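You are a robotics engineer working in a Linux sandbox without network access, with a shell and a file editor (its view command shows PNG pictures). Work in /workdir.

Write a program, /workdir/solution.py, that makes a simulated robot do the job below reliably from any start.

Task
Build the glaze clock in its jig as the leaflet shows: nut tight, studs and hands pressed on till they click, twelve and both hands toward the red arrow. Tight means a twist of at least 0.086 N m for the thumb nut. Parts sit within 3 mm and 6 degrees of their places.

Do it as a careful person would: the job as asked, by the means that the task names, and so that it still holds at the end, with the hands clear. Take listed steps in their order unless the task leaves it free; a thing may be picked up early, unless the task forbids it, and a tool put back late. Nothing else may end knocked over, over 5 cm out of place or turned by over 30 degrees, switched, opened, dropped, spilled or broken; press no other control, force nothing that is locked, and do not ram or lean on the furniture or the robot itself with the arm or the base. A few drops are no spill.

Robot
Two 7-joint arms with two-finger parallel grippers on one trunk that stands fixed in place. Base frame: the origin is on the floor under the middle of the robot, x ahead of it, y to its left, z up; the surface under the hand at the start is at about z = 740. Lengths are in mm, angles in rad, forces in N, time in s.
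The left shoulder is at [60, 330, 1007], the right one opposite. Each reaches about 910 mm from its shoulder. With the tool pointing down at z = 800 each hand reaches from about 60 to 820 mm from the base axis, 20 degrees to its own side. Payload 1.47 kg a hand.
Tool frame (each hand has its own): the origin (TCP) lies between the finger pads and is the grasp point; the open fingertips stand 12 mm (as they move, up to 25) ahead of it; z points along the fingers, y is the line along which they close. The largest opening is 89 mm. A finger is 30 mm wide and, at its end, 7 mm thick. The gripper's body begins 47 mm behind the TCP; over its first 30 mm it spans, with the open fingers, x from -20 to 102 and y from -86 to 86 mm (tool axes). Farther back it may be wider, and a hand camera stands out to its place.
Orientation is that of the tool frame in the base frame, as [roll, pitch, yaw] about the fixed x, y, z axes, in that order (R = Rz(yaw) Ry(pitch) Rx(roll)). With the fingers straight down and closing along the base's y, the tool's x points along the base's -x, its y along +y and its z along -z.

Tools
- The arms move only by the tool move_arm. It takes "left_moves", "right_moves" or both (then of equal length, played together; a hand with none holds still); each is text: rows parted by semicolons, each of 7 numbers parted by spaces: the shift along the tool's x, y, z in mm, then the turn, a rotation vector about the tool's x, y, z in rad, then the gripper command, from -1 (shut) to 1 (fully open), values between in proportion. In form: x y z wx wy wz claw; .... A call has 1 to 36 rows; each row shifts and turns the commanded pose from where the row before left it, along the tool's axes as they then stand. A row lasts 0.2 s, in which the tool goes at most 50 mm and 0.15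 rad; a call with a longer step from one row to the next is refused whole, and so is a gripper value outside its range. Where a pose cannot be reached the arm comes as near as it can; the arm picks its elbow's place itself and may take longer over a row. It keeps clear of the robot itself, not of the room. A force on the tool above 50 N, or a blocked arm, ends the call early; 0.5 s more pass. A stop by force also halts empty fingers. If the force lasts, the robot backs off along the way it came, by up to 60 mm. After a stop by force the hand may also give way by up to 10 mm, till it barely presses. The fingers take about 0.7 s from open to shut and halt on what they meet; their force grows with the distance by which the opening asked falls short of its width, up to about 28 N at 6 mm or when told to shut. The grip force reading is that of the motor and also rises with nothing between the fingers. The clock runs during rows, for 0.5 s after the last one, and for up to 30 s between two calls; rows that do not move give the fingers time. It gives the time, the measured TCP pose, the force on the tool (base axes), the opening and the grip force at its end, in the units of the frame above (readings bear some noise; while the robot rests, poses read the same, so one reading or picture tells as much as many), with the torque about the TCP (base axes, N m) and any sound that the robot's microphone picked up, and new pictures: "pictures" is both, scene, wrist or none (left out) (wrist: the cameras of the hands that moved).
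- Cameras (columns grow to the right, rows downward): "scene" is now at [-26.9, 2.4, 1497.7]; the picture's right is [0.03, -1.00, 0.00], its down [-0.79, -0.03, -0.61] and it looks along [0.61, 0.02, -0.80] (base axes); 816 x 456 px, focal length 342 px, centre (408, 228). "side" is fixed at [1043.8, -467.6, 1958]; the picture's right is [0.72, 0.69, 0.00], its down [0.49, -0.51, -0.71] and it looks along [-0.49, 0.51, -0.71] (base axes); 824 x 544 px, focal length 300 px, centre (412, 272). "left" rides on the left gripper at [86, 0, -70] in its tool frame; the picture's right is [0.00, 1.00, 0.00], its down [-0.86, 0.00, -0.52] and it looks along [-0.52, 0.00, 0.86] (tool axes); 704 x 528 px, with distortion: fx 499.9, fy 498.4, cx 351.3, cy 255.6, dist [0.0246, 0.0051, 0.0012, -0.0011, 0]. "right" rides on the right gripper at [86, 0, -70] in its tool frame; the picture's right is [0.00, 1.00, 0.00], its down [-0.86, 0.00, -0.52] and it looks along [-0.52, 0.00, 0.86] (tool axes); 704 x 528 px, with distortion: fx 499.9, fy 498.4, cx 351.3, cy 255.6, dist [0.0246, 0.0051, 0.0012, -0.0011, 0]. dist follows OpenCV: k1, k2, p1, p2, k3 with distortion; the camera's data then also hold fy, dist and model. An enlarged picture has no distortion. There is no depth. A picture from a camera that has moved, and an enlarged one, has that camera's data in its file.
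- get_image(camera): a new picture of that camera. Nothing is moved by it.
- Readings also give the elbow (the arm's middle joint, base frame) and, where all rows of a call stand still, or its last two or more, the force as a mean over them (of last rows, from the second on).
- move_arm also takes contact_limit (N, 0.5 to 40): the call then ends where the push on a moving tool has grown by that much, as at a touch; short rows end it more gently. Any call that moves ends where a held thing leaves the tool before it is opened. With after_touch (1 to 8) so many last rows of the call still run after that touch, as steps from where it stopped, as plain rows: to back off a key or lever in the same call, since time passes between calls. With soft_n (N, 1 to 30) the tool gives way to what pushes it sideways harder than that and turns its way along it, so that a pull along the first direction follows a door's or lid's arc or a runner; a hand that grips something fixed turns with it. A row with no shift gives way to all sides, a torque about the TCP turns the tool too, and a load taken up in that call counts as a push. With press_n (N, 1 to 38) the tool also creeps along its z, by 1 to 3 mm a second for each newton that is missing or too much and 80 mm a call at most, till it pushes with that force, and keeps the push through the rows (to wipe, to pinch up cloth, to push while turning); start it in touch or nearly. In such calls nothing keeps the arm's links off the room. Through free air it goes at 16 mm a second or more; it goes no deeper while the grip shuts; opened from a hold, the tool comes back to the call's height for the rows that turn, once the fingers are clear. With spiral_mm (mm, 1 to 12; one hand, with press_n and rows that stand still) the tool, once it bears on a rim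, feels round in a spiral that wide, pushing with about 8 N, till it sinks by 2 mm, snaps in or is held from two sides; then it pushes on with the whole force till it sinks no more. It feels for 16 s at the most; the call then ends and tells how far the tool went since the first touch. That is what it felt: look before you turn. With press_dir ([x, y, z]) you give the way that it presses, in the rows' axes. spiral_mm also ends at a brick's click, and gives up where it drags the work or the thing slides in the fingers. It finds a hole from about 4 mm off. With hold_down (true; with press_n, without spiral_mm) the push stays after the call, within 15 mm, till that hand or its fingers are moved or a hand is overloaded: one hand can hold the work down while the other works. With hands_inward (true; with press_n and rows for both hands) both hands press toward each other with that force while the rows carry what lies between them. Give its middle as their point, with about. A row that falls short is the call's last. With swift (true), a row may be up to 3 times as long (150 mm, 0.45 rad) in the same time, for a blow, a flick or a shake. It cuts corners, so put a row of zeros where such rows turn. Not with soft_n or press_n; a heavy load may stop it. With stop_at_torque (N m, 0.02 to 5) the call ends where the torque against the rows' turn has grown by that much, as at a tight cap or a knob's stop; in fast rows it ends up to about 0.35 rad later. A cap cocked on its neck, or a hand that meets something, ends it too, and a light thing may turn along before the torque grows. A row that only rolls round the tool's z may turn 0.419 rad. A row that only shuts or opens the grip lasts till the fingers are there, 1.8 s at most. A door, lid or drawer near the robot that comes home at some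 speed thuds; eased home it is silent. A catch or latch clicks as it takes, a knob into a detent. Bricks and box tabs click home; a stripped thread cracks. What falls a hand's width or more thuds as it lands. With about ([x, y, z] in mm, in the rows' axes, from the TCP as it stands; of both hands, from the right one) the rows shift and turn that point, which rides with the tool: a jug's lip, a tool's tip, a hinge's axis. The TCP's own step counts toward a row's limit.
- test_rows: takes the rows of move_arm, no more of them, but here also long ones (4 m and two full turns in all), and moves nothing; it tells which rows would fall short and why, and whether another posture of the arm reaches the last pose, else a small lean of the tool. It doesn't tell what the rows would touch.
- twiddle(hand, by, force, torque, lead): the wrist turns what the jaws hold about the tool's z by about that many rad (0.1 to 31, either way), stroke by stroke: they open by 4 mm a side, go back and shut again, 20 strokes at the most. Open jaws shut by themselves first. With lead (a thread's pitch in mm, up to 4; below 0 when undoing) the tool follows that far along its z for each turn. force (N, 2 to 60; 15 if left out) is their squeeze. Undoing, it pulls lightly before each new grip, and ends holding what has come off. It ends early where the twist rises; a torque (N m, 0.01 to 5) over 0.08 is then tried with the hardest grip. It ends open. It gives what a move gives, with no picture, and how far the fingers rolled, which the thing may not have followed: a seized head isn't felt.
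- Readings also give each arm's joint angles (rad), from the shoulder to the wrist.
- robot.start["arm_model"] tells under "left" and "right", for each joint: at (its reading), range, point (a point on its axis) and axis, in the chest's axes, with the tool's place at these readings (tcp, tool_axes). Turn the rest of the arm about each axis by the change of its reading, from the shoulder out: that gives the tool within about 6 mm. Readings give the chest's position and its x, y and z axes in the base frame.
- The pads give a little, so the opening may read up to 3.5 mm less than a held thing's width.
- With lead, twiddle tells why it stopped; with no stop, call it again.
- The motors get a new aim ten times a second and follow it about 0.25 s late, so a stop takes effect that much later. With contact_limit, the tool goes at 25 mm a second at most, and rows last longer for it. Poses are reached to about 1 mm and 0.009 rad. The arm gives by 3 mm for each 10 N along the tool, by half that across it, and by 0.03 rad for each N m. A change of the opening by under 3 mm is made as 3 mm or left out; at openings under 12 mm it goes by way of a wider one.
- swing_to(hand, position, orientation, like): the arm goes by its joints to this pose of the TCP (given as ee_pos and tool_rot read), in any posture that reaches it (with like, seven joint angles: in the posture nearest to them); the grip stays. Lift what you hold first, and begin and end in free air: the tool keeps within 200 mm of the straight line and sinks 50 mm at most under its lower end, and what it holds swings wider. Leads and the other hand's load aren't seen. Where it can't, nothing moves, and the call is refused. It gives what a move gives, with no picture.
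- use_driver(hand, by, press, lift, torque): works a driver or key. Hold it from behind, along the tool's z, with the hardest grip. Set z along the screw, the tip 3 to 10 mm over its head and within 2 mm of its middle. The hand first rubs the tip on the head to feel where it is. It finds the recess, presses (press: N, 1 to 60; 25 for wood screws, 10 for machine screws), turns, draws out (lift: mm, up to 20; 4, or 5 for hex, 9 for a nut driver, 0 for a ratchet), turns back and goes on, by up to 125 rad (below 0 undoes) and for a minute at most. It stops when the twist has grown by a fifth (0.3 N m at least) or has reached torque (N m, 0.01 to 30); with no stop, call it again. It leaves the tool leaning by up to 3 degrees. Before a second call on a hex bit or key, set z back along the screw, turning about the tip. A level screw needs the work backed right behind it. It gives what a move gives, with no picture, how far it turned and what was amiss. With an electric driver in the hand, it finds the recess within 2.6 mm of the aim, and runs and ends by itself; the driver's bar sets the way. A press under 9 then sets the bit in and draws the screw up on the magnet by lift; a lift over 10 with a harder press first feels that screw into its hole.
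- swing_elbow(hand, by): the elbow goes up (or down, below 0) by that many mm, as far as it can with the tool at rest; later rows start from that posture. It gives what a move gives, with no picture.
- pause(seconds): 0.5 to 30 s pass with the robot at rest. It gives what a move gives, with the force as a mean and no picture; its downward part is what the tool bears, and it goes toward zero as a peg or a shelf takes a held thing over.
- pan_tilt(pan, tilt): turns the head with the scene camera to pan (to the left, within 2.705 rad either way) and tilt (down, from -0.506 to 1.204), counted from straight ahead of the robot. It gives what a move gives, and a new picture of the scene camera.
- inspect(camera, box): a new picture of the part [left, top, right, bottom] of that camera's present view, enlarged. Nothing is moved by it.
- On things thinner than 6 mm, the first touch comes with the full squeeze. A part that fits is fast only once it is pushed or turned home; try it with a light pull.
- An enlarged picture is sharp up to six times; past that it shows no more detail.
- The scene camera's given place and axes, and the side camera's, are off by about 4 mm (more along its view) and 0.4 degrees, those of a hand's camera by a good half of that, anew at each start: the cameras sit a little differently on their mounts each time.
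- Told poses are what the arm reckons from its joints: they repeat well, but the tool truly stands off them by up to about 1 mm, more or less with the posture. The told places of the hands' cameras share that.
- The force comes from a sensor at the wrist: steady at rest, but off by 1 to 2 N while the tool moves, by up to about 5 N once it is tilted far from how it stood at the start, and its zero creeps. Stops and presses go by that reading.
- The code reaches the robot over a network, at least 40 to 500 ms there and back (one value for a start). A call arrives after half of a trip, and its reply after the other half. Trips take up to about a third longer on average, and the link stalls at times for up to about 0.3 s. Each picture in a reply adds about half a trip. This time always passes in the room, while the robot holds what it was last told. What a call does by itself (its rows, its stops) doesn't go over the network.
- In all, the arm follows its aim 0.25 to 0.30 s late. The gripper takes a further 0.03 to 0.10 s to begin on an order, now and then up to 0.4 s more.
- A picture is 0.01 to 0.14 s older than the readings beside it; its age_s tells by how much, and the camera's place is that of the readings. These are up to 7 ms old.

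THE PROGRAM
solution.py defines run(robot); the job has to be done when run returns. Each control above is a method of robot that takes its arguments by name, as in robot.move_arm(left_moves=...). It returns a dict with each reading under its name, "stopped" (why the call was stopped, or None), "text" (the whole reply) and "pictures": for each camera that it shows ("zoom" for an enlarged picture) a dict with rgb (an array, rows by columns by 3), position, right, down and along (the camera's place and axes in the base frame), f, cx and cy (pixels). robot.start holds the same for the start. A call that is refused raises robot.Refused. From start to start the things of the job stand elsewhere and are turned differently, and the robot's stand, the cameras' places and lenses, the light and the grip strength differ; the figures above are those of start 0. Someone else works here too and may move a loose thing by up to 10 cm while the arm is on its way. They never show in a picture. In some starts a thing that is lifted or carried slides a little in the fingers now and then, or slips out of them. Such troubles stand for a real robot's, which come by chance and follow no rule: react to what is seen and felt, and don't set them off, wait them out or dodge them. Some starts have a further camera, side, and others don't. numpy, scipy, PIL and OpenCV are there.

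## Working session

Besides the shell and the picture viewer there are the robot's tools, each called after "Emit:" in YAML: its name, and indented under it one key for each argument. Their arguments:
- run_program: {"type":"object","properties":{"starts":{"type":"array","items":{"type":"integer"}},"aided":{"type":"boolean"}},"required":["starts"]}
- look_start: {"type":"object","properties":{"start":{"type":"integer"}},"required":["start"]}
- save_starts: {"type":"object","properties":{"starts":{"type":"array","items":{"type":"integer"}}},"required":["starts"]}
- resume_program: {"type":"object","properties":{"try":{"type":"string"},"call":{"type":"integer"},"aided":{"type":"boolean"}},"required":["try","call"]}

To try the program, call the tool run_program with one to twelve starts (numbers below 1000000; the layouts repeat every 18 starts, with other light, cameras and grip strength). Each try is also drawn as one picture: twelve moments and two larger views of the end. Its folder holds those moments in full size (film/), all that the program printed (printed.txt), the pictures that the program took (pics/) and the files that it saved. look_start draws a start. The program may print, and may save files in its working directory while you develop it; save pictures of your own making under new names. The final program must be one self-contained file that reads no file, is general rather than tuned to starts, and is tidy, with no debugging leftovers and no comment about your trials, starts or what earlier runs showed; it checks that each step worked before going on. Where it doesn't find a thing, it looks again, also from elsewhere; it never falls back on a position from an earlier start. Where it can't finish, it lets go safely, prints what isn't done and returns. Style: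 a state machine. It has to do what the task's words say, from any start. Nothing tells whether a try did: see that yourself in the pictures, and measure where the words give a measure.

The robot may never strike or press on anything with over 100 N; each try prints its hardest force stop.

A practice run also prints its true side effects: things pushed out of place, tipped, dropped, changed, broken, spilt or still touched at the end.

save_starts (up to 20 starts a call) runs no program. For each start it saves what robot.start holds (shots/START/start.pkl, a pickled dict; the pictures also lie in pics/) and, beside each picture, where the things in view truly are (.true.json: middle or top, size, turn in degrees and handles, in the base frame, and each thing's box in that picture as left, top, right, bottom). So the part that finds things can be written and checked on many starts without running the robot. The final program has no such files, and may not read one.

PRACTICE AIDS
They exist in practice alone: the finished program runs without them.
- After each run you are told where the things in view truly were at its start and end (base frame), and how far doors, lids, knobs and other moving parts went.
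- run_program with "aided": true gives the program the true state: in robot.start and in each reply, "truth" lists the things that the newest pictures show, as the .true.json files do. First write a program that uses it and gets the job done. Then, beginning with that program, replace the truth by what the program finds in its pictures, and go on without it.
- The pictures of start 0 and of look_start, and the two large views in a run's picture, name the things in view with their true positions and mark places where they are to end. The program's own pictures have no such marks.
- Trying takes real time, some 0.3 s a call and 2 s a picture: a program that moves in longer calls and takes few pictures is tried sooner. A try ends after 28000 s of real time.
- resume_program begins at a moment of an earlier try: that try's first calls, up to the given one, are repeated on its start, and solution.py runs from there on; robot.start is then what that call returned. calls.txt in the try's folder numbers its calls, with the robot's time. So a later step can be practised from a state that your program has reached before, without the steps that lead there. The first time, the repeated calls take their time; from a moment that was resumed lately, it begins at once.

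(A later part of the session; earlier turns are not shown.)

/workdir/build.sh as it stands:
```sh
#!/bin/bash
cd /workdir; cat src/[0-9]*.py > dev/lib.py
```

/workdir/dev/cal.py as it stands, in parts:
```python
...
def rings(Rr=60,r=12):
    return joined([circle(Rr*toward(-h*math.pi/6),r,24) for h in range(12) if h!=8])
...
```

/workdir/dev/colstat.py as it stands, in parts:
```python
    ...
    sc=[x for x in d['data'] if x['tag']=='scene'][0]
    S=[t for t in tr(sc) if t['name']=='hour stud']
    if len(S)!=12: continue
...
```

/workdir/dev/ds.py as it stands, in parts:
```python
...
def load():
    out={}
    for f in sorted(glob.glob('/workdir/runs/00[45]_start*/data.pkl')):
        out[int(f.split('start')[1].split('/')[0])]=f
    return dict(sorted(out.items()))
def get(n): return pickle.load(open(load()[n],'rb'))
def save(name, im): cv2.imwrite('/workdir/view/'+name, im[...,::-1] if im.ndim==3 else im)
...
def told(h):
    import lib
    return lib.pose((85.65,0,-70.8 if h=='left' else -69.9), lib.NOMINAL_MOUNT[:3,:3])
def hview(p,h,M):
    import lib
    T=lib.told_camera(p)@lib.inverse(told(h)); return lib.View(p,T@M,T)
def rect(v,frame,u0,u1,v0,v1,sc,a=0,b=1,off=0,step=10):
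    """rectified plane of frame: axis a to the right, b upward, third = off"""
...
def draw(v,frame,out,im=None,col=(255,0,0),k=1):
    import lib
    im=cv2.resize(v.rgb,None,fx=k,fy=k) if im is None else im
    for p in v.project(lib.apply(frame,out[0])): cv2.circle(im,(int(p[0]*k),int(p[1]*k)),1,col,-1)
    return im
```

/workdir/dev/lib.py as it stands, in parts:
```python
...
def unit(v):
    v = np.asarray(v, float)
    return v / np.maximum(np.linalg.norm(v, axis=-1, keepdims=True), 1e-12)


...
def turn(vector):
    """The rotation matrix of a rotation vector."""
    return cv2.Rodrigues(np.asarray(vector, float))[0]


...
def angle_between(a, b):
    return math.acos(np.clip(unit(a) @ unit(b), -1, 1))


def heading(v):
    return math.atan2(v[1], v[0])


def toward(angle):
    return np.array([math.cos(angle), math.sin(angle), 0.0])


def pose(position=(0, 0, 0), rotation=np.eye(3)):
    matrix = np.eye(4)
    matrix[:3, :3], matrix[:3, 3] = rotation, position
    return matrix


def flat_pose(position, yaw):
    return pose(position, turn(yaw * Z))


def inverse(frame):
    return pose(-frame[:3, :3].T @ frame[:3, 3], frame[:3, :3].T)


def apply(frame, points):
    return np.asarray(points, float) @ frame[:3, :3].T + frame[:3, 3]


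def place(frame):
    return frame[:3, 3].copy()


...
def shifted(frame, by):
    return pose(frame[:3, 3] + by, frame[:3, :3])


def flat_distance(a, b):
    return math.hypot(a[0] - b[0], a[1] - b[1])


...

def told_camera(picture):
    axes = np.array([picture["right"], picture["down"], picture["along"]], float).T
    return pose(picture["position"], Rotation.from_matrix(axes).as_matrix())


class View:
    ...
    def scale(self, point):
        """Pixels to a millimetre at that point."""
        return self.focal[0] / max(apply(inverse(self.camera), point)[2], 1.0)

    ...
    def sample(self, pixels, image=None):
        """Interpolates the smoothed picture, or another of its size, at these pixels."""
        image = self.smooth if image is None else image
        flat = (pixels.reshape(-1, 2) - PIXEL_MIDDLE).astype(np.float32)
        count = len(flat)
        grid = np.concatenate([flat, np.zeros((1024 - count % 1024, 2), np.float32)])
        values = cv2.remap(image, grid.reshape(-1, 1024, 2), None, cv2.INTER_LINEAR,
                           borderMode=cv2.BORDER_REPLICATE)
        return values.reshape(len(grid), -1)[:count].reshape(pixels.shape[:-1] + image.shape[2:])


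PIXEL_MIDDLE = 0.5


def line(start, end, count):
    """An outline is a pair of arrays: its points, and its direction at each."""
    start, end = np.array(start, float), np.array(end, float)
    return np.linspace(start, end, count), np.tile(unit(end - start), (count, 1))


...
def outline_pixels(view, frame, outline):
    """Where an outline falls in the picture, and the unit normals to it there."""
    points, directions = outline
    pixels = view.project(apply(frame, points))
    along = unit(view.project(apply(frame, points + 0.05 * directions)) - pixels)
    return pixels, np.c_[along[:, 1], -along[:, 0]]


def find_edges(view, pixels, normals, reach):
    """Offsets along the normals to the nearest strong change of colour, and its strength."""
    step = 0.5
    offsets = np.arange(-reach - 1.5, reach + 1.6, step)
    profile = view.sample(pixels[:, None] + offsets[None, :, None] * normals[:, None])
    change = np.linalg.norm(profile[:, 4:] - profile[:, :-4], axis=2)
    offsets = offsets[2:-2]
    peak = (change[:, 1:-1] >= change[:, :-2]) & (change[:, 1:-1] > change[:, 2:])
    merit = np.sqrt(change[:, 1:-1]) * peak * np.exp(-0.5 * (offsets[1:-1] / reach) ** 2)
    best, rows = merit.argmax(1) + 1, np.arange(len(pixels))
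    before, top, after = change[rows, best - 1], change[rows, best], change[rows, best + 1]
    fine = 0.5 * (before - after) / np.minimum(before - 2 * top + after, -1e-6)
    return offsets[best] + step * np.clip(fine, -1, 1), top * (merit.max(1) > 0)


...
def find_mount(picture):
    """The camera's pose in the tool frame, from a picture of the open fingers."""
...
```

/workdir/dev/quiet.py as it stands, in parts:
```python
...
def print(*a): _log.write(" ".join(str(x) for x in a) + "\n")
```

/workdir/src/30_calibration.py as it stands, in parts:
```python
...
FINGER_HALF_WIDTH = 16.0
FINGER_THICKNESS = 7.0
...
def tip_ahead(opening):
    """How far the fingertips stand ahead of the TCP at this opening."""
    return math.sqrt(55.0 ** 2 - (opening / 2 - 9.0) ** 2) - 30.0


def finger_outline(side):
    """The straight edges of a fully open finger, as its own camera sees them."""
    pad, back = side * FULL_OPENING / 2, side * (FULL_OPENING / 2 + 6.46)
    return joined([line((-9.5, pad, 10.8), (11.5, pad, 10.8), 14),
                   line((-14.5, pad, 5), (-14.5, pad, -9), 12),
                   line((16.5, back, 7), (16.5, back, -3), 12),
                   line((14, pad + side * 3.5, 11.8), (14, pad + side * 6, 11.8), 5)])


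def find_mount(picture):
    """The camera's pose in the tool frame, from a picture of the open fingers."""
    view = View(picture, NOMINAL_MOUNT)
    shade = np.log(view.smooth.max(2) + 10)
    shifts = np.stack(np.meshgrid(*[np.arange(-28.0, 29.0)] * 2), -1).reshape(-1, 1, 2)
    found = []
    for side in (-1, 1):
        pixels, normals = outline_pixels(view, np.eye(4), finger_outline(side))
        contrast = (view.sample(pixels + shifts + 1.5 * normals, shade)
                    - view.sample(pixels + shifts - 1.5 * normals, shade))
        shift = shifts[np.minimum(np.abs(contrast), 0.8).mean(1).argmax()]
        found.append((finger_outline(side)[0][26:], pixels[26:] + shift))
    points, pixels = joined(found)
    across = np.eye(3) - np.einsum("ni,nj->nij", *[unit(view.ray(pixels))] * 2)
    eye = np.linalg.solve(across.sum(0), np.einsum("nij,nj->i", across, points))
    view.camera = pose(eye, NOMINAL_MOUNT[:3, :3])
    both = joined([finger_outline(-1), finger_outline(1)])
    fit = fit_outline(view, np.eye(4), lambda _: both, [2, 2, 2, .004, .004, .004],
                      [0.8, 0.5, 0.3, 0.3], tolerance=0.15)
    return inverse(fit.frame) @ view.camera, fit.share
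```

```bash
cd /workdir
python - <<'E'
s=open('src/20_views.py').read()
head=s[:s.index('def line(start')]
head=head.replace('''def told_camera(picture):''','''PIXEL_MIDDLE = 0.5


def told_camera(picture):''').replace('''

PIXEL_MIDDLE = 0.5


''','''

''',2)
open('/tmp/h.py','w').write(head)
E
cat > src/20_views.py <<'E'

# --------------------------------------------------------------------------
# Pictures, and fitting outlines to them
# --------------------------------------------------------------------------

def told_camera(picture):
    axes = np.array([picture["right"], picture["down"], picture["along"]], float).T
    return pose(picture["position"], Rotation.from_matrix(axes).as_matrix())


class View:
    """A picture with its camera, its white balance, and the solids known to hide parts of it."""

    def __init__(self, picture, camera=None, gain=1.0):
        self.rgb = np.ascontiguousarray(picture["rgb"], np.uint8)
        self.smooth = cv2.GaussianBlur(self.rgb.astype(np.float32), (0, 0), 1.0)
        self.camera = told_camera(picture) if camera is None else camera
        self.gain = gain
        self.focal = np.array([picture["f"], picture.get("fy", picture["f"])], float)
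        self.centre = np.array([picture["cx"], picture["cy"]], float)
        self.lens = np.array(picture.get("dist", np.zeros(5)), float)
        self.size = np.array(self.rgb.shape[1::-1])
        self.clear = np.zeros(self.rgb.shape[:2], np.uint8)
        self.clear[3:-3, 3:-3] = 1

    def project(self, points):
        local = apply(inverse(self.camera), points)
        plane = np.clip(local[..., :2] / np.maximum(local[..., 2:], 1.0), -4, 4)
        return self._bend(plane) * self.focal + self.centre

    def _bend(self, plane):
        if not self.lens.any():
            return plane
        k1, k2, p1, p2, k3 = self.lens
        x, y = plane[..., 0], plane[..., 1]
        r2 = x * x + y * y
        gain = 1 + r2 * (k1 + r2 * (k2 + r2 * k3))
        return np.stack([x * gain + 2 * p1 * x * y + p2 * (r2 + 2 * x * x),
                         y * gain + p1 * (r2 + 2 * y * y) + 2 * p2 * x * y], -1)

    def ray(self, pixels):
        bent = (np.asarray(pixels, float) - self.centre) / self.focal
        plane = bent
        for _ in range(4):
            plane = plane + bent - self._bend(plane)
        return np.concatenate([plane, np.ones_like(plane[..., :1])], -1) @ self.camera[:3, :3].T

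    def slide(self, points, z):
        """Moves points along their lines of sight to that height."""
        eye = place(self.camera)
        rays = np.asarray(points, float) - eye
        return eye + rays * ((z - eye[2]) / rays[..., 2:])

    def scale(self, point):
        """Pixels to a millimetre at that point."""
        return self.focal[0] / max(apply(inverse(self.camera), point)[2], 1.0)

    def hide(self, points):
        """Marks the pixels behind the convex hull of these points as not to be used."""
        hull = cv2.convexHull(np.clip(self.project(points), -9999, 9999).astype(np.int32))
        cv2.fillConvexPoly(self.clear, hull, 0)

    def shows(self, pixels):
        return self.sample(pixels, self.clear) > 0

    def sample(self, pixels, image=None):
        """Interpolates the smoothed picture, or another of its size, at these pixels."""
        image = self.smooth if image is None else image
        flat = (pixels.reshape(-1, 2) - 0.5).astype(np.float32)
        count = len(flat)
        grid = np.concatenate([flat, np.zeros((1024 - count % 1024, 2), np.float32)])
        values = cv2.remap(image, grid.reshape(-1, 1024, 2), None, cv2.INTER_LINEAR,
                           borderMode=cv2.BORDER_REPLICATE)
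        return values.reshape(len(grid), -1)[:count].reshape(pixels.shape[:-1] + image.shape[2:])

    def colours(self, points):
        return self.sample(self.project(points)) * self.gain


def line(start, end, count):
    """An outline is a pair of arrays: its points, and its direction at each."""
    start, end = np.array(start, float), np.array(end, float)
    return np.linspace(start, end, count), np.tile(unit(end - start), (count, 1))


def circle(centre, radius, count=24):
    angle = (np.arange(count) + 0.5) * math.tau / count
    cos, sin, zero = np.cos(angle), np.sin(angle), np.zeros(count)
    return np.asarray(centre, float) + radius * np.c_[cos, sin, zero], np.c_[-sin, cos, zero]


def joined(outlines):
    return tuple(np.concatenate(part) for part in zip(*outlines))


def chosen(outline, keep):
    return outline[0][keep], outline[1][keep]


def block_outline(eye, half_x, half_y, low, high, corner, count=14):
    """The silhouette of a block: the top edge of a wall turned away, else the wall's foot."""
    sides = []
    for normal, along, out, length in ((X, Y, half_x, half_y), (-X, Y, half_x, half_y),
                                       (Y, X, half_y, half_x), (-Y, X, half_y, half_x)):
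        middle = out * normal + (low if eye @ normal > out else high) * Z
        sides.append(line(middle - (length - corner) * along, middle + (length - corner) * along,
                          count))
    return joined(sides)


def turned_outline(eye, profile, count=24):
    """The silhouette of a convex turned part; its profile lists (radius, height) upward."""
    radii, heights = np.array(profile, float).T
    sight = unit(eye - heights.mean() * Z)
    first = unit(np.cross(sight, Z if abs(sight[2]) < 0.99 else X))
    angle = (np.arange(count) + 0.5) * math.tau / count
    normals = np.outer(np.cos(angle), first) + np.outer(np.sin(angle), np.cross(sight, first))
    outward = np.hypot(normals[:, 0], normals[:, 1])
    best = (np.outer(outward, radii) + np.outer(normals[:, 2], heights)).argmax(1)
    points = unit(normals * [1, 1, 0]) * radii[best, None] + np.outer(heights[best], Z)
    return joined([(points, np.cross(normals, sight))] + [
        flank_outline(eye, low, high) for low, high in zip(profile, profile[1:])
        if high[1] - low[1] > 3])


def flank_outline(eye, low, high, count=6):
    """The two straight sides of a cone between two (radius, height) rings."""
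    slope = (high[0] - low[0]) / (high[1] - low[1])
    cos = (low[0] + slope * (eye[2] - low[1])) / max(math.hypot(eye[0], eye[1]), 1e-6)
    if abs(cos) > 0.9:
        return np.zeros((0, 3)), np.zeros((0, 3))
    sides = []
    for sign in (-1, 1):
        out = toward(heading(eye) + sign * math.acos(cos))
        start, end = low[0] * out + low[1] * Z, high[0] * out + high[1] * Z
        sides.append(line(0.88 * start + 0.12 * end, 0.12 * start + 0.88 * end, count))
    return joined(sides)


def behind(points, eye, radius, low, high):
    """Which points an upright cylinder about the origin hides from the eye."""
    steps = np.linspace(0.3, 2 * radius + high - low, 24)[:, None]
    probes = points[:, None] + unit(eye - points)[:, None] * steps
    return np.any((np.hypot(probes[..., 0], probes[..., 1]) < radius)
                  & (probes[..., 2] > low) & (probes[..., 2] < high), 1)


def outline_pixels(view, frame, outline):
    """Where an outline falls in the picture, and the unit normals to it there."""
    points, directions = outline
    pixels = view.project(apply(frame, points))
    along = unit(view.project(apply(frame, points + 0.05 * directions)) - pixels)
    return pixels, np.c_[along[:, 1], -along[:, 0]]


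def find_edges(view, pixels, normals, reach):
    """Offsets along the normals to the nearest strong change of colour, and its strength."""
    step = 0.5
    offsets = np.arange(-reach - 1.5, reach + 1.6, step)
    profile = view.sample(pixels[:, None] + offsets[None, :, None] * normals[:, None])
    change = np.linalg.norm(profile[:, 4:] - profile[:, :-4], axis=2)
    offsets = offsets[2:-2]
    peak = (change[:, 1:-1] >= change[:, :-2]) & (change[:, 1:-1] > change[:, 2:])
    merit = np.sqrt(change[:, 1:-1]) * peak * np.exp(-0.5 * (offsets[1:-1] / reach) ** 2)
    best, rows = merit.argmax(1) + 1, np.arange(len(pixels))
    before, top, after = change[rows, best - 1], change[rows, best], change[rows, best + 1]
    fine = 0.5 * (before - after) / np.minimum(before - 2 * top + after, -1e-6)
    return offsets[best] + step * np.clip(fine, -1, 1), top * (merit.max(1) > 0)


@dataclass
class Fit:
    frame: np.ndarray
    share: float          # the part of the outline in view that lies on edges
    seen: int             # the number of outline points in view


def nudged(frame, change):
    return frame @ pose(change[:3], turn(change[3:]))


def edge_equations(view, frame, outline, reach, free):
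    """For each outline point in view: mm to its edge, their rates of change, trust, pixel size."""
    outline = outline(apply(inverse(frame), place(view.camera)))
    pixels, normals = outline_pixels(view, frame, outline)
    keep = view.shows(pixels)
    if keep.sum() < 3:
        return np.zeros(0), np.zeros((0, len(free))), np.zeros(0), np.zeros(0)
    points, pixels, normals = outline[0][keep], pixels[keep], normals[keep]
    scale = view.scale(apply(frame, points.mean(0)))
    offsets, strength = find_edges(view, pixels, normals, max(reach * scale, 1.5))
    slopes = [np.sum(normals * (view.project(apply(nudged(frame, step), points)) - pixels), 1)
              for step in 1e-4 * np.eye(6)[free]]
    return (offsets / scale, np.stack(slopes, 1) / (1e-4 * scale),
            np.clip((strength - 3) / 10, 0, 1), np.full(len(points), 1 / scale))


def fit_outline(views, frame, outline, spread, reaches, tolerance=0.3):
    """Moves a frame till its outline lies on the edges of the pictures.

    outline(eye) gives the outline in the frame's own axes, spread the doubt about its three
    shifts and three turns (0 fixes one), and reaches how far to search in each round.
    """
    spread = np.array(spread, float)
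    free = np.flatnonzero(spread > 0)
    prior = 1 / spread[free] ** 2
    total = np.zeros(6)
    fit = Fit(frame, 0.0, 0)
    for reach in reaches:
        offsets, slopes, trust, pixel = joined(
            [edge_equations(view, fit.frame, outline, reach, free) for view in views])
        if len(offsets) < 8:
            return Fit(frame, 0.0, len(offsets))
        noise = np.maximum(0.25 * reach, 0.5 * pixel)
        change = np.zeros(len(free))
        for width in (4.0, 2.5, 1.5, 1.0, 1.0):
            miss = (offsets - slopes @ change) / (width * noise)
            weight = trust / (1 + miss ** 2) ** 2 / noise ** 2 * min(1.0, 40 / len(offsets))
            change = np.linalg.solve(slopes.T @ (slopes * weight[:, None]) + np.diag(prior),
                                     slopes.T @ (weight * offsets) - prior * total[free])
        total[free] += change
        close = np.abs(offsets - slopes @ change) < np.maximum(tolerance, pixel)
        fit = Fit(nudged(frame, total), float(np.mean(close & (trust > 0.3))), len(offsets))
    return fit

E
python - <<'E'
s=open('/workdir/src/30_calibration.py').read()
s=s.replace("fit_outline(view, np.eye(4)","fit_outline([view], np.eye(4)")
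s=s.replace('''def finger_outline(side):''','''def finger_corners(opening, side):
    """Points in the tool frame whose convex hull holds one finger."""
    return np.array([(x, side * (opening / 2 + out), tip_ahead(opening) - back)
                     for x in (-FINGER_HALF_WIDTH, FINGER_HALF_WIDTH)
                     for out, back in ((0, 0), (FINGER_THICKNESS, 0), (0, 60), (24, 60))])


def finger_outline(side):''')
open('/workdir/src/30_calibration.py','w').write(s)
E
cat > src/25_colours.py <<'E'

# --------------------------------------------------------------------------
# Colours, and finding things by them in a plan view
# --------------------------------------------------------------------------

HOURS = ("red", "orange", "yellow", "green", "teal", "blue",
         "purple", "pink", "white", "tan", "brown", "black")
TABLE_COLOUR = np.array([0.36, 0.50, 0.61])

# Hue (degrees), saturation and log brightness, then how much each of the three varies.
PAINTS = {
    "red": (9, .79, -.6, 5, .15, .4), "orange": (33, .79, -.3, 4, .12, .25),
    "yellow": (50, .78, -.25, 4, .13, .3), "green": (132, .35, -.65, 12, .09, .35),
    "teal": (178, .62, -.72, 6, .18, .35), "blue": (215, .70, -.7, 3, .14, .4),
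    "purple": (264, .28, -.4, 10, .06, .3), "pink": (-1, .31, -.3, 8, .07, .3),
    "white": (90, .04, -.15, 60, .05, .25), "tan": (45, .34, -.33, 4, .07, .3),
    "brown": (28, .62, -.95, 5, .17, .3), "black": (45, .2, -1.7, 40, .22, .4),
    "table": (206, .41, -.5, 3, .06, .2), "shadow": (205, .45, -.9, 5, .09, .35),
    "smear": (202, .24, -.35, 6, .09, .18),
    "brass": (46, .80, -.55, 5, .15, .5), "wood": (44, .40, -.15, 8, .14, .4),
    "grey": (90, .04, -.45, 60, .08, .35),
}
BACKGROUND = ("table", "shadow", "smear")


def table_gain(picture):
    """The gains that give the blue table in this picture its true colour."""
    rgb = picture["rgb"][::4, ::4].reshape(-1, 3).astype(float)
    ratio = (rgb[:, 0] + 12) / (rgb[:, 2] + 12)
    blue = (ratio > 0.4) & (ratio < 0.86) & (rgb.mean(1) > 55) & (rgb[:, 1] > rgb[:, 0])
    if blue.mean() < 0.03:
        return None
    return TABLE_COLOUR / np.median(rgb[blue], 0)


class Tones:
    """Tells how well each of many balanced colours agrees with a paint."""

    def __init__(self, colours):
        hsv = cv2.cvtColor(np.float32(colours).reshape(-1, 1, 3), cv2.COLOR_RGB2HSV)
        hue, saturation, value = np.moveaxis(hsv.reshape(np.shape(colours)), -1, 0)
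        self.a, self.b = saturation * np.cos(np.radians(hue)), saturation * np.sin(np.radians(hue))
        self.brightness = np.log(value + 0.03)
        self.known = {}

    def like(self, paint):
        if paint not in self.known:
            hue, saturation, brightness, by_hue, by_saturation, by_brightness = PAINTS[paint]
            cos, sin = math.cos(math.radians(hue)), math.sin(math.radians(hue))
            across = (self.b * cos - self.a * sin) / (0.02 + saturation * math.radians(by_hue))
            along = (self.a * cos + self.b * sin - saturation) / by_saturation
            light = (self.brightness - brightness) / by_brightness
            self.known[paint] = np.exp(-0.5 * (across ** 2 + along ** 2 + light ** 2))
        return self.known[paint]

    def chance(self, paint, rivals=BACKGROUND):
        """The chance that a colour is this paint, and neither a rival nor something unknown."""
        others = sum(self.like(rival) for rival in rivals if rival != paint)
        return self.like(paint) / (self.like(paint) + others + 0.01)

    def bare_table(self):
        table = sum(self.like(paint) for paint in BACKGROUND)
        return table / (table + self.like("blue") + self.like("white") + 0.003)


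class Plan:
    """Pictures laid onto a level plane; rows run along x and columns along y."""

    def __init__(self, views, low, high, z, cell):
        self.views, self.low, self.cell = views, np.array([low[0], low[1], z], float), cell
        x, y = np.meshgrid(np.arange(low[0], high[0], cell), np.arange(low[1], high[1], cell),
                           indexing="ij")
        self.points = np.dstack([x, y, np.full_like(x, z)]).astype(float)
        colours = np.zeros(self.points.shape, np.float32)
        self.seen = np.zeros(x.shape, bool)
        for view in views:
            pixels = view.project(self.points)
            fresh = view.shows(pixels) & ~self.seen
            colours[fresh] = view.sample(pixels[fresh]) * view.gain
            self.seen |= fresh
        self.tones = Tones(colours)

    @classmethod
    def around(cls, views, centre, half, cell=1.0):
        return cls(views, centre[:2] - half, centre[:2] + half, centre[2], cell)

    def index(self, points):
        cells = np.rint((np.asarray(points)[..., :2] - self.low[:2]) / self.cell).astype(int)
        cells = np.clip(cells, 0, np.array(self.seen.shape) - 1)
        return cells[..., 0], cells[..., 1]

    def layer(self, name):
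        """How much each cell looks like a paint, like bare table, or like a dark thing."""
        if name == "table":
            return self.tones.bare_table() * self.seen
        if name == "dark":
            return np.clip((-0.9 - self.tones.brightness) / 0.3, 0, 1) * self.seen * (
                1 - self.tones.like("shadow"))
        return self.tones.chance(name) * self.seen

    def disc_mean(self, layer, radius):
        span = np.arange(-math.ceil(radius / self.cell), math.ceil(radius / self.cell) + 1)
        disc = np.float32(np.hypot(*np.meshgrid(span, span)) * self.cell <= radius)
        return cv2.filter2D(np.float32(layer), -1, disc / disc.sum(),
                            borderType=cv2.BORDER_CONSTANT)

    def spots(self, layer, inner, gap, outer):
        """Scores round spots: the mean within inner, less the mean from gap to outer."""
        ring = (self.disc_mean(layer, outer) * outer ** 2
                - self.disc_mean(layer, gap) * gap ** 2) / (outer ** 2 - gap ** 2)
        return self.disc_mean(layer, inner) - ring

    def peaks(self, score, count, apart):
        score, found = score.copy(), []
        for _ in range(count):
            best = np.unravel_index(score.argmax(), score.shape)
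            found.append((self.points[best].copy(), float(score[best])))
            score[np.linalg.norm(self.points - self.points[best], axis=2) < apart] = -9
        return found

    def covered(self, points):
        """The cells that the convex hull of these points stands on or hides."""
        points = np.concatenate([self.views[0].slide(points, self.low[2]), points])
        cells = np.rint((points[:, 1::-1] - self.low[1::-1]) / self.cell).astype(np.int32)
        mask = np.zeros(self.seen.shape, np.uint8)
        return cv2.fillConvexPoly(mask, cv2.convexHull(cells), 1) > 0

    def match(self, template, yaws, blur, allowed=True):
        """The level pose and the score (1 at best) with which a template suits the plan best.

        A template lists (layer, points, weight): the mean of the layer over those points counts
        with that weight.
        """
        pad = int(max(np.hypot(*np.transpose(points)[:2]).max()
                      for _, points, _ in template) / self.cell) + 2
        layers = [np.pad(cv2.GaussianBlur(np.float32(self.layer(name)), (0, 0), blur / self.cell),
                         pad) for name, _, _ in template]
        rows, columns = self.seen.shape
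        full = sum(max(weight, 0) for _, _, weight in template)
        best = None, -9.0
        for yaw in yaws:
            score = np.zeros((rows, columns), np.float32)
            for layer, (_, points, weight) in zip(layers, template):
                cells = np.asarray(points, float)[:, :2] @ turn(yaw * Z)[:2, :2].T / self.cell
                total = np.zeros_like(score)
                for row, column in np.rint(cells).astype(int) + pad:
                    total += layer[row:row + rows, column:column + columns]
                score += weight / full / len(points) * total
            score = np.where(allowed, score, -9)
            at = np.unravel_index(score.argmax(), score.shape)
            if score[at] > best[1]:
                best = flat_pose(self.points[at], yaw), float(score[at])
        return best


def all_yaws(degrees):
    return np.radians(np.arange(0, 360, degrees))

E
./build.sh; cd dev; python - <<'E'
import ds, lib, numpy as np, cv2
ims=[]
for n in (18,28,32):
    d=ds.get(n); Z=[x['pic'] for x in d['data'] if x['tag']=='scenezoom']
    g=np.median([lib.table_gain(p) for p in Z],0); V=[lib.View(p,None,g) for p in Z]
    c=np.array([t['centre'] for t in d['truth'] if t['name']=='brass washer'][0])+[66,213,0]
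    P=lib.Plan(V,c[:2]-[260,560],c[:2]+[240,560],748,2)
    for names in (('wood','dark','table'),('white','tan','blue')):
        ims.append((np.dstack([P.layer(k) for k in names])*255).astype(np.uint8)[::-1,::-1])
ds.save('a.png',cv2.resize(ds.grid(ims,2),None,fx=1.5,fy=1.5))
E
```

```text
(no output)
```

View /workdir/view/a.png

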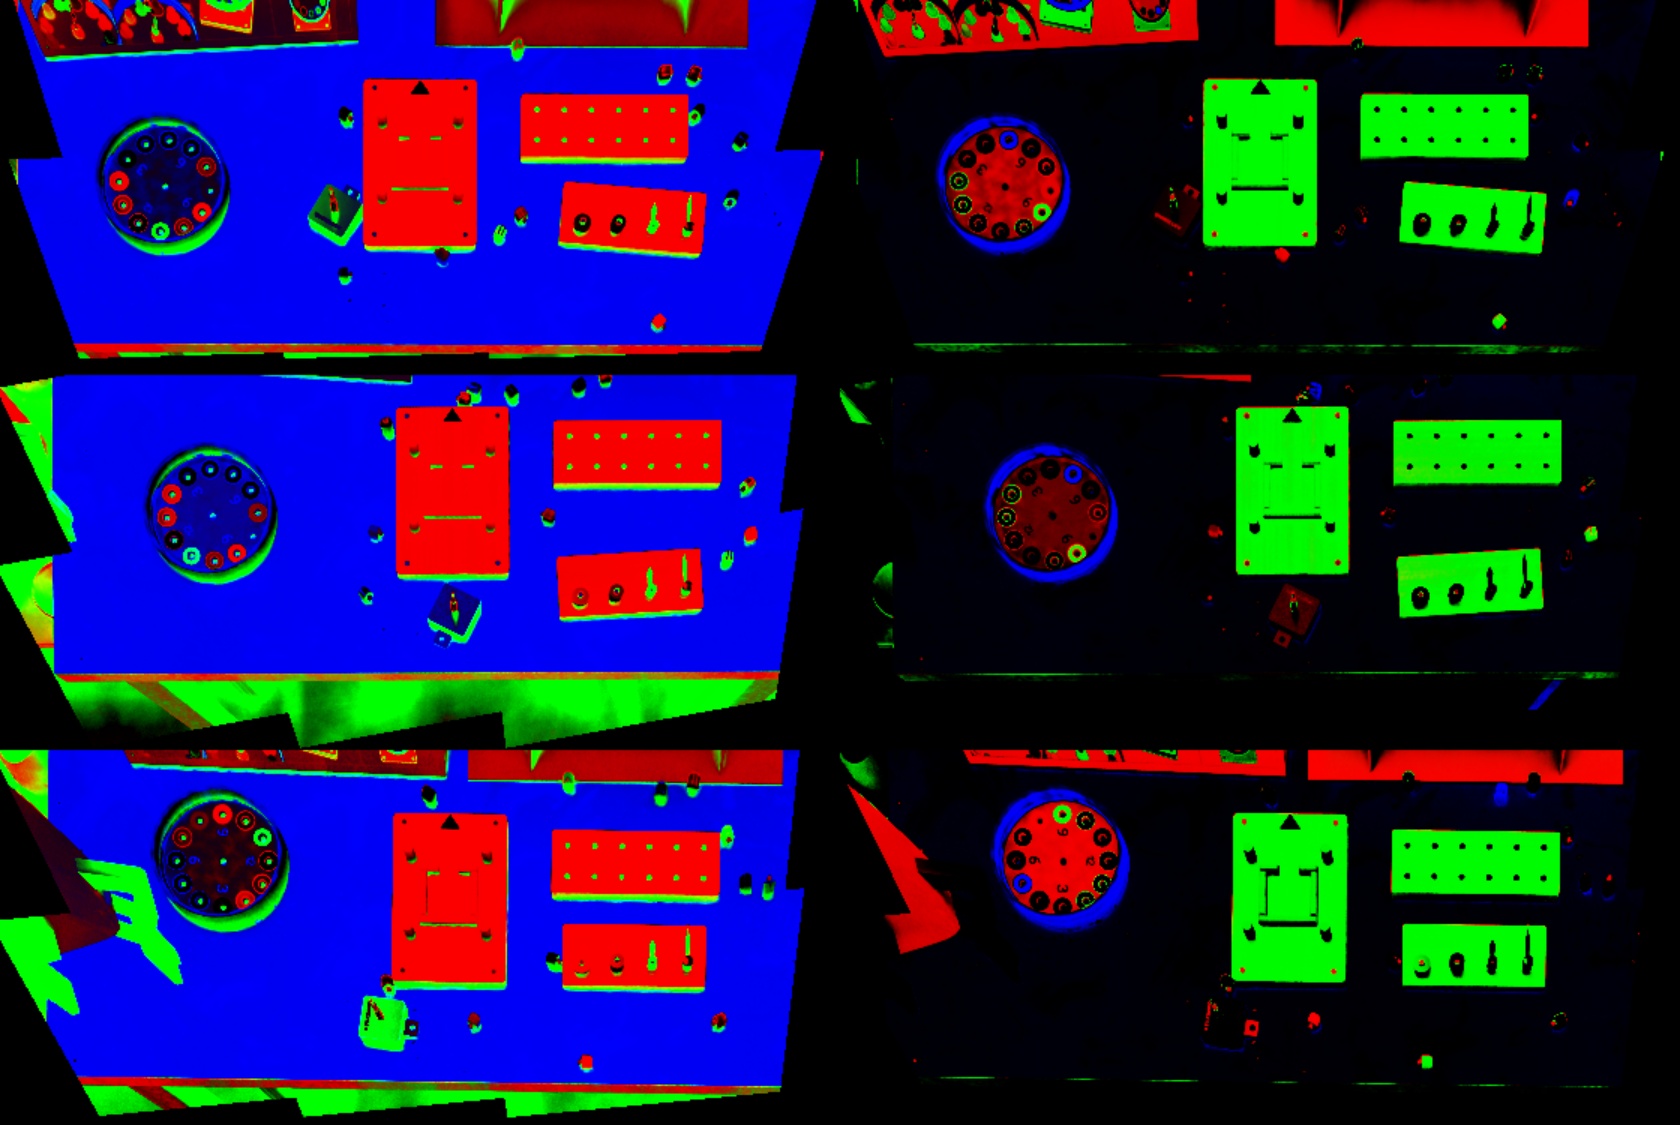

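```bash
cd /workdir/dev; cat >> ds.py <<'E'
_m={}
def mounts(n):
    import lib
    if n not in _m:
        d=get(n); _m[n]={h:(lib.find_mount(d['start']['pictures'][h])[0], lib.table_gain(d['start']['pictures'][h])) for h in ('left','right')}
    return _m[n]
def hv(n,x):
    import lib
    h='right' if x['tag'] in ('fittings','stud') else 'left'
    M,g=mounts(n)[h]; T=lib.told_camera(x['pic'])@lib.inverse(told(h)); v=lib.View(x['pic'],T@M,g)
    for s in (-1,1): v.hide(lib.apply(T,lib.finger_corners(89,s)))
    return v
def tr(x): t=x['truth']; return t['things'] if isinstance(t,dict) else t
E
sed -i 's/return lib.View(p,T@M,T)/return lib.View(p,T@M)/' ds.py
python - <<'E'
import ds, lib, numpy as np, cv2, math
ims=[]
for n in (18,28,30):
    d=ds.get(n); x=[x for x in d['data'] if x['tag']=='movement'][0]; v=ds.hv(n,x)
    t=[t for t in ds.tr(x) if t['name']=='clock movement'][0]; a=math.radians(t['yaw']+90)
    F=lib.flat_pose(np.array([*t['centre'][:2],756])-9*lib.toward(a),a)
    ims.append(ds.rect(v,F,-50,55,-45,45,5.5))
for n in (18,28,30):
    d=ds.get(n); x=[x for x in d['data'] if x['tag']=='fittings'][0]; v=ds.hv(n,x)
    t=[t for t in ds.tr(x) if t['name']=='brass washer'][0]; a=math.radians(t['yaw']+90)
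    F=lib.flat_pose(np.array([*t['centre'][:2],760]),a-math.pi/2)
    ims.append(ds.rect(v,F,-35,175,-35,75,2.75))
    ims[-1]=np.vstack([ims[-1],ds.rect(v,lib.shifted(F,[0,0,-10]),-35,175,-35,75,2.75)])
ds.save('a.png',ds.grid(ims,3))
E
```

```text
(no output)
```

View /workdir/view/a.png

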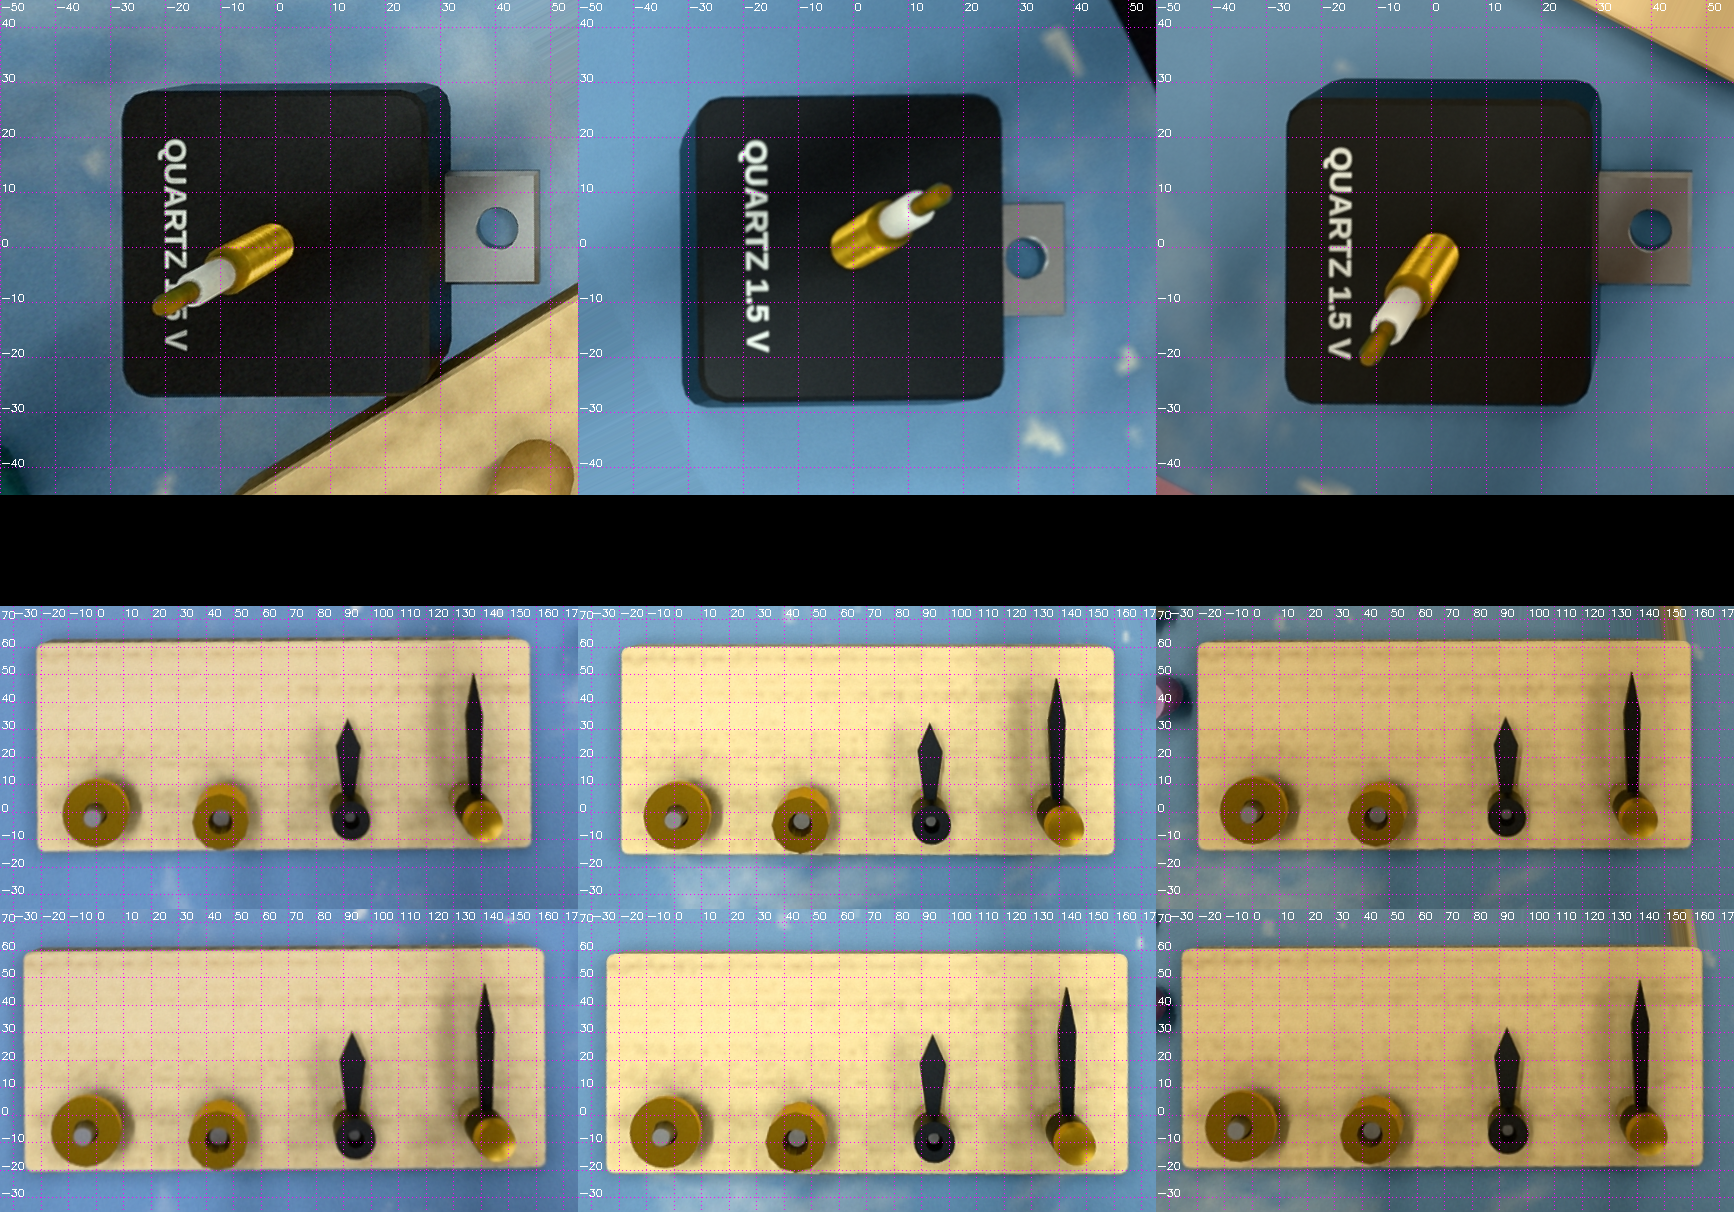

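```bash
cd /workdir; python - <<'E'
s=open('src/25_colours.py').read()
s=s.replace('''    "grey": (90, .04, -.45, 60, .08, .35),
''','''    "grey": (90, .04, -.45, 60, .08, .35), "case": (200, .08, -1.5, 60, .14, .55),
''')
s=s.replace('''        """How much each cell looks like a paint, like bare table, or like a dark thing."""
        if name == "table":
            return self.tones.bare_table() * self.seen
        if name == "dark":
            return np.clip((-0.9 - self.tones.brightness) / 0.3, 0, 1) * self.seen * (
                1 - self.tones.like("shadow"))
        return self.tones.chance(name) * self.seen
''','''        """How much each cell looks like a paint, like bare table, or dark, or light."""
        if name == "table":
            return self.tones.bare_table() * self.seen
        if name == "dark":
            return np.clip((-1.0 - self.tones.brightness) / 0.3, 0, 1) * self.seen
        if name == "light":
            return np.clip((self.tones.brightness + 0.9) / 0.5, 0, 1) * self.seen
        return self.tones.chance(name) * self.seen
''')
open('src/25_colours.py','w').write(s)
E
cat > src/40_parts.py <<'E'

# --------------------------------------------------------------------------
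# The things of the job: their shapes, and how to find them in pictures
# --------------------------------------------------------------------------

TABLE_Z = 740.0
FLAT = np.array([1, 1, 0, 0, 0, 1.0])


def grid(half_x, half_y, step):
    spans = [np.linspace(-half, half, int(2 * half / step) + 2) for half in (half_x, half_y)]
    return np.stack(np.meshgrid(*spans), -1).reshape(-1, 2)


def border(half_x, half_y, step):
    points = grid(half_x, half_y, step)
    return points[(np.abs(points) > np.array([half_x, half_y]) - 0.1).any(1)]


def ring(radius, count, centre=(0, 0, 0)):
    return circle(centre, radius, count)[0]


def box_corners(half_x, half_y, low, high):
    return np.array([(x, y, z) for x in (-half_x, half_x) for y in (-half_y, half_y)
                     for z in (low, high)], float)


@dataclass(frozen=True)
class Board:
    """A wooden board on the table, with its frame in the middle of its top."""
    half_x: float
    half_y: float
    thickness: float
    tallest: float        # what stands on it
    marks: tuple = ()

    def template(self):
        return [("wood", grid(self.half_x - 5, self.half_y - 5, 36), 1.0),
                ("table", border(self.half_x + 13, self.half_y + 7, 25), 0.7), *self.marks]

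    def outline(self, eye):
        return block_outline(eye, self.half_x, self.half_y, -self.thickness, -0.5, 8, 20)

    def corners(self, margin=0.0):
        return box_corners(self.half_x + margin, self.half_y + margin, -self.thickness, 0)


JIG = Board(110, 75, 12, 14, (("red", [(93, -5), (93, 5), (97, 0)], 0.4),))
RACK = Board(40, 120, 12, 0)
TRAY = Board(40, 94, 10, 19, (("dark", [(-5, -23), (5, -23), (-5, -69), (10, -69)], 0.2),))


def jig_outline(eye):
    """The edges of the base and its screw heads."""
    return joined([JIG.outline(eye)] + [circle((x, y, 0.8), 4.5, 14)
                                        for x in (-97, 97) for y in (-60, 60)])


# The movement's frame lies under its shaft, with x toward the hanger.
CASE_HALF, CASE_HEIGHT = 28.0, 16.0
BUSH_RADIUS, BUSH_TOP = 4.0, 33.0
PIPE_RADIUS, PIPE_TOP = 2.65, 42.0
PIN_RADIUS, PIN_TOP = 1.5, 50.0
CASE_TEMPLATE = [("case", grid(22, 22, 15), 1.0), ("table", border(40, 40, 16), 0.6)]
LETTERED_CASE_TEMPLATE = [
    ("case", grid(25, 25, 12), 1.0), ("case", border(36, 36, 12), -0.7),
    ("light", [(-18, y) for y in range(-16, 17, 4)], 0.8), ("table", [(34, -6), (34, 6)], -0.15)]


def shaft_outline(eye, lowest=CASE_HEIGHT):
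    stages = ((BUSH_RADIUS, CASE_HEIGHT, BUSH_TOP - 1), (PIPE_RADIUS, BUSH_TOP + 1, PIPE_TOP - 1),
              (PIN_RADIUS, PIPE_TOP + 1, PIN_TOP - 1))
    return joined([flank_outline(eye, (radius, max(low, lowest)), (radius, high), 8)
                   for radius, low, high in stages if high > lowest + 2])


def case_outline(eye):
    return block_outline(eye, CASE_HALF, CASE_HALF, 0.5, CASE_HEIGHT - 0.5, 8)


def movement_outline(eye):
    return joined([case_outline(eye), shaft_outline(eye)])


def find_movement(view, guess, half):
    plan = Plan.around([view], np.array([*guess[:2], TABLE_Z + CASE_HEIGHT]), half, 1.5)
    top, score = plan.match(LETTERED_CASE_TEMPLATE, all_yaws(6), 1.5)
    fit = fit_outline([view], shifted(top, -CASE_HEIGHT * Z), movement_outline,
                      FLAT * [4, 4, 0, 0, 0, .1], [4, 2, 1, 0.6])
    return fit.frame if score > 0.45 and fit.share > 0.5 else None


# The face's frame lies in the middle of its dial, with x toward the twelve.
DIAL_THICKNESS = 6.4
RIM_INSIDE, RIM_OUTSIDE, RIM_TOP = 78.0, 86.0, 13.6
HOLE_CIRCLE, RING_RADIUS = 61.0, 12.5
HOLES = np.array([HOLE_CIRCLE * toward(-hour * math.tau / 12) for hour in range(12)])
FACE_TEMPLATE = [(colour, ring(9, 4, hole), 1.0) for colour, hole in zip(HOURS, HOLES)]


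def face_outline(eye, studs=()):
    """The coloured rings, as far as neither the rim nor the studs in these holes hide them."""
    rings = joined([circle(hole, RING_RADIUS, 20) for hole in HOLES])
    at_rim = rings[0] + (eye - rings[0]) * RIM_TOP / max(eye[2], RIM_TOP + 1)
    out = np.hypot(at_rim[:, 0], at_rim[:, 1])
    keep = out < RIM_INSIDE - 1.5
    for hour in studs:
        keep &= ~behind(rings[0] - HOLES[hour], eye - HOLES[hour], STUD_RADIUS + 1.5, 0, STUD_TOP)
    return chosen(rings, keep)


def find_face(view, guess, half):
    plan = Plan.around([view], np.array([*guess[:2], TABLE_Z + DIAL_THICKNESS]), half + 75, 2.0)
    frame, score = plan.match(FACE_TEMPLATE, all_yaws(4), 2.0)
    fit = fit_outline([view], frame, face_outline, [4, 4, 1, 0, 0, .08], [3, 1.5, 0.8, 0.5])
    return fit.frame if score > 0.35 and fit.share > 0.5 else None


# A stud's frame lies in its shoulder, with z from the peg to the dome.
STUD_RADIUS, STUD_TOP = 8.0, 14.4
PEG_RADIUS, PEG_LENGTH = 3.5, 5.6
HEAD_PROFILE = ((7.7, 0), (8, 0.4), (7.65, 10.4), (7.1, 12), (6, 13.3), (4.4, 14.1), (2.5, 14.4))
PEG_PROFILE = ((2.7, -PEG_LENGTH), (3.5, -4.4), (3.5, 0))
STUD_MIDDLE = 6.5 * Z


def stud_outline(eye):
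    head, peg = turned_outline(eye, HEAD_PROFILE, 28), turned_outline(eye, PEG_PROFILE, 20)
    peg = chosen(peg, (peg[0][:, 2] < -0.3) & ~behind(peg[0], eye, STUD_RADIUS + 0.3, 0, 12))
    return joined([chosen(head, ~behind(head[0], eye, PEG_RADIUS + 0.5, -PEG_LENGTH, 0)), peg])


def turned_points(profile, count=12):
    return np.concatenate([ring(radius, count, height * Z) for radius, height in profile])


HEAD_POINTS, PEG_POINTS = turned_points(HEAD_PROFILE, 16), turned_points(PEG_PROFILE)


def resting_stud(view, middle, yaw, tilt, floor):
    """A stud that touches the floor, with the middle of its head in line of sight with a point."""
    rotation = turn(yaw * Z) @ turn(tilt * Y)
    lowest = ((np.concatenate([HEAD_POINTS, PEG_POINTS]) - STUD_MIDDLE) @ rotation[2]).min()
    return pose(view.slide(middle, floor - lowest) - rotation @ STUD_MIDDLE, rotation)


def stud_layer(tones, colour):
    own = 3 * tones.like(colour)
    rivals = sum(tones.like(paint) for paint in HOURS + BACKGROUND if paint != colour)
    return own / (own + rivals + 0.02)


class StudPatch:
    """The pixels round a stud, to judge how well a pose of it explains them."""

    def __init__(self, view, middle, colour):
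        self.view = view
        self.step = view.scale(middle) / 2
        self.first = view.project(middle) - 36 * self.step
        span = np.arange(73) * self.step
        pixels = self.first + np.stack(np.meshgrid(span, span), -1)
        tones, shown = Tones(view.sample(pixels) * view.gain), view.shows(pixels)
        head, table = stud_layer(tones, colour), tones.bare_table()
        self.head = (head - 0.25 - 0.5 * table) * shown
        self.peg = (tones.chance("grey", BACKGROUND + HOURS[:8] + HOURS[9:]) - 0.35) * shown * 2

    def region(self, frame, points):
        cells = (self.view.project(apply(frame, points)) - self.first) / self.step
        hull = cv2.convexHull(np.rint(16 * cells).astype(np.int32))
        return cv2.fillConvexPoly(np.zeros(self.head.shape, np.uint8), hull, 1, shift=4) > 0

    def score(self, frame):
        head, peg = self.region(frame, HEAD_POINTS), self.region(frame, PEG_POINTS)
        if apply(inverse(frame), place(self.view.camera))[2] < 0:
            head &= ~peg
        else:
            peg &= ~head
        return (self.head[head].sum() + self.peg[peg].sum()) / 700


def fit_stud(view, middle, colour, floor=TABLE_Z):
    """The pose of a stud that rests about there, and a score for it."""
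    patch = StudPatch(view, middle, colour)
    guesses = [resting_stud(view, middle, yaw, math.radians(tilt), floor)
               for tilt, step in ((92, 15), (45, 30), (120, 20), (150, 30), (180, 360))
               for yaw in all_yaws(step)]
    guesses.sort(key=patch.score, reverse=True)
    results = []
    for guess in guesses[:5]:
        fit = fit_outline([view], guess, stud_outline, [2, 2, 2, .2, .2, 0], [2.5, 1.5, 1, .6, .5])
        axis = fit.frame[:3, 2]
        frame = resting_stud(view, apply(fit.frame, STUD_MIDDLE), heading(axis),
                             angle_between(axis, Z), floor)
        results.append((frame, patch.score(frame) + 0.5 * fit.share))
    return max(results, key=lambda result: result[1])


def stud_spots(plan, colour, allowed=True):
    return plan.spots(stud_layer(plan.tones, colour) * plan.seen * allowed, 7, 11, 15)

E
./build.sh; cd dev; cat > t_stud.py <<'E'
import ds, lib, numpy as np, cv2, math, time
from lib import *
np.set_printoptions(precision=1,suppress=True)
ims=[]; errs=[]
for n in ds.load():
    d=ds.get(n); S=[t for t in ds.tr([x for x in d['data'] if x['tag']=='scene'][0]) if t['name']=='hour stud']
    if len(S)!=12: continue
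    for x in d['data']:
        if x['tag']!='stud': continue
        v=ds.hv(n,x); c=v.slide(place(v.camera)+v.camera[:3,2],748)
        k=int(np.argmin([flat_distance(c,t['centre']) for t in S])); t=S[k]
        if flat_distance(c,t['centre'])>15: continue
        t0=time.time()
        P=Plan.around([v],c,40); (p,sc),=P.peaks(stud_spots(P,HOURS[k]),1,10)
        F,s=fit_stud(v,p,HOURS[k]); dt=time.time()-t0
        mid=apply(F,4.4*Z); tilt=math.degrees(angle_between(F[:3,2],Z)); e=mid-t['centre']
        errs.append([*e,tilt-t['tilt']])
        eye=apply(inverse(F),place(v.camera)); im=ds.draw(v,F,stud_outline(eye),col=(255,255,0) if k in(0,1,10) else (255,0,0))
        q=v.project(mid).astype(int); im=cv2.getRectSubPix(im,(190,190),(float(q[0]),float(q[1])))
        cv2.putText(im,f"{n} {t['tilt']}>{tilt:.0f} s{s:.2f} p{sc:.2f}",(2,12),0,.42,(255,255,255)); cv2.putText(im,str(e),(2,185),0,.42,(255,255,255))
        ims.append(im)
errs=np.array(errs); print(len(errs),dt,np.median(errs,0),np.percentile(np.abs(errs),90,axis=0))
ds.save('a.png',ds.grid(ims,10))
E
python t_stud.py
```

```text
87 0.04018282890319824 [ 0.1  0.2  0.  -4.2] [ 0.9  1.2  0.6 10.4]
```

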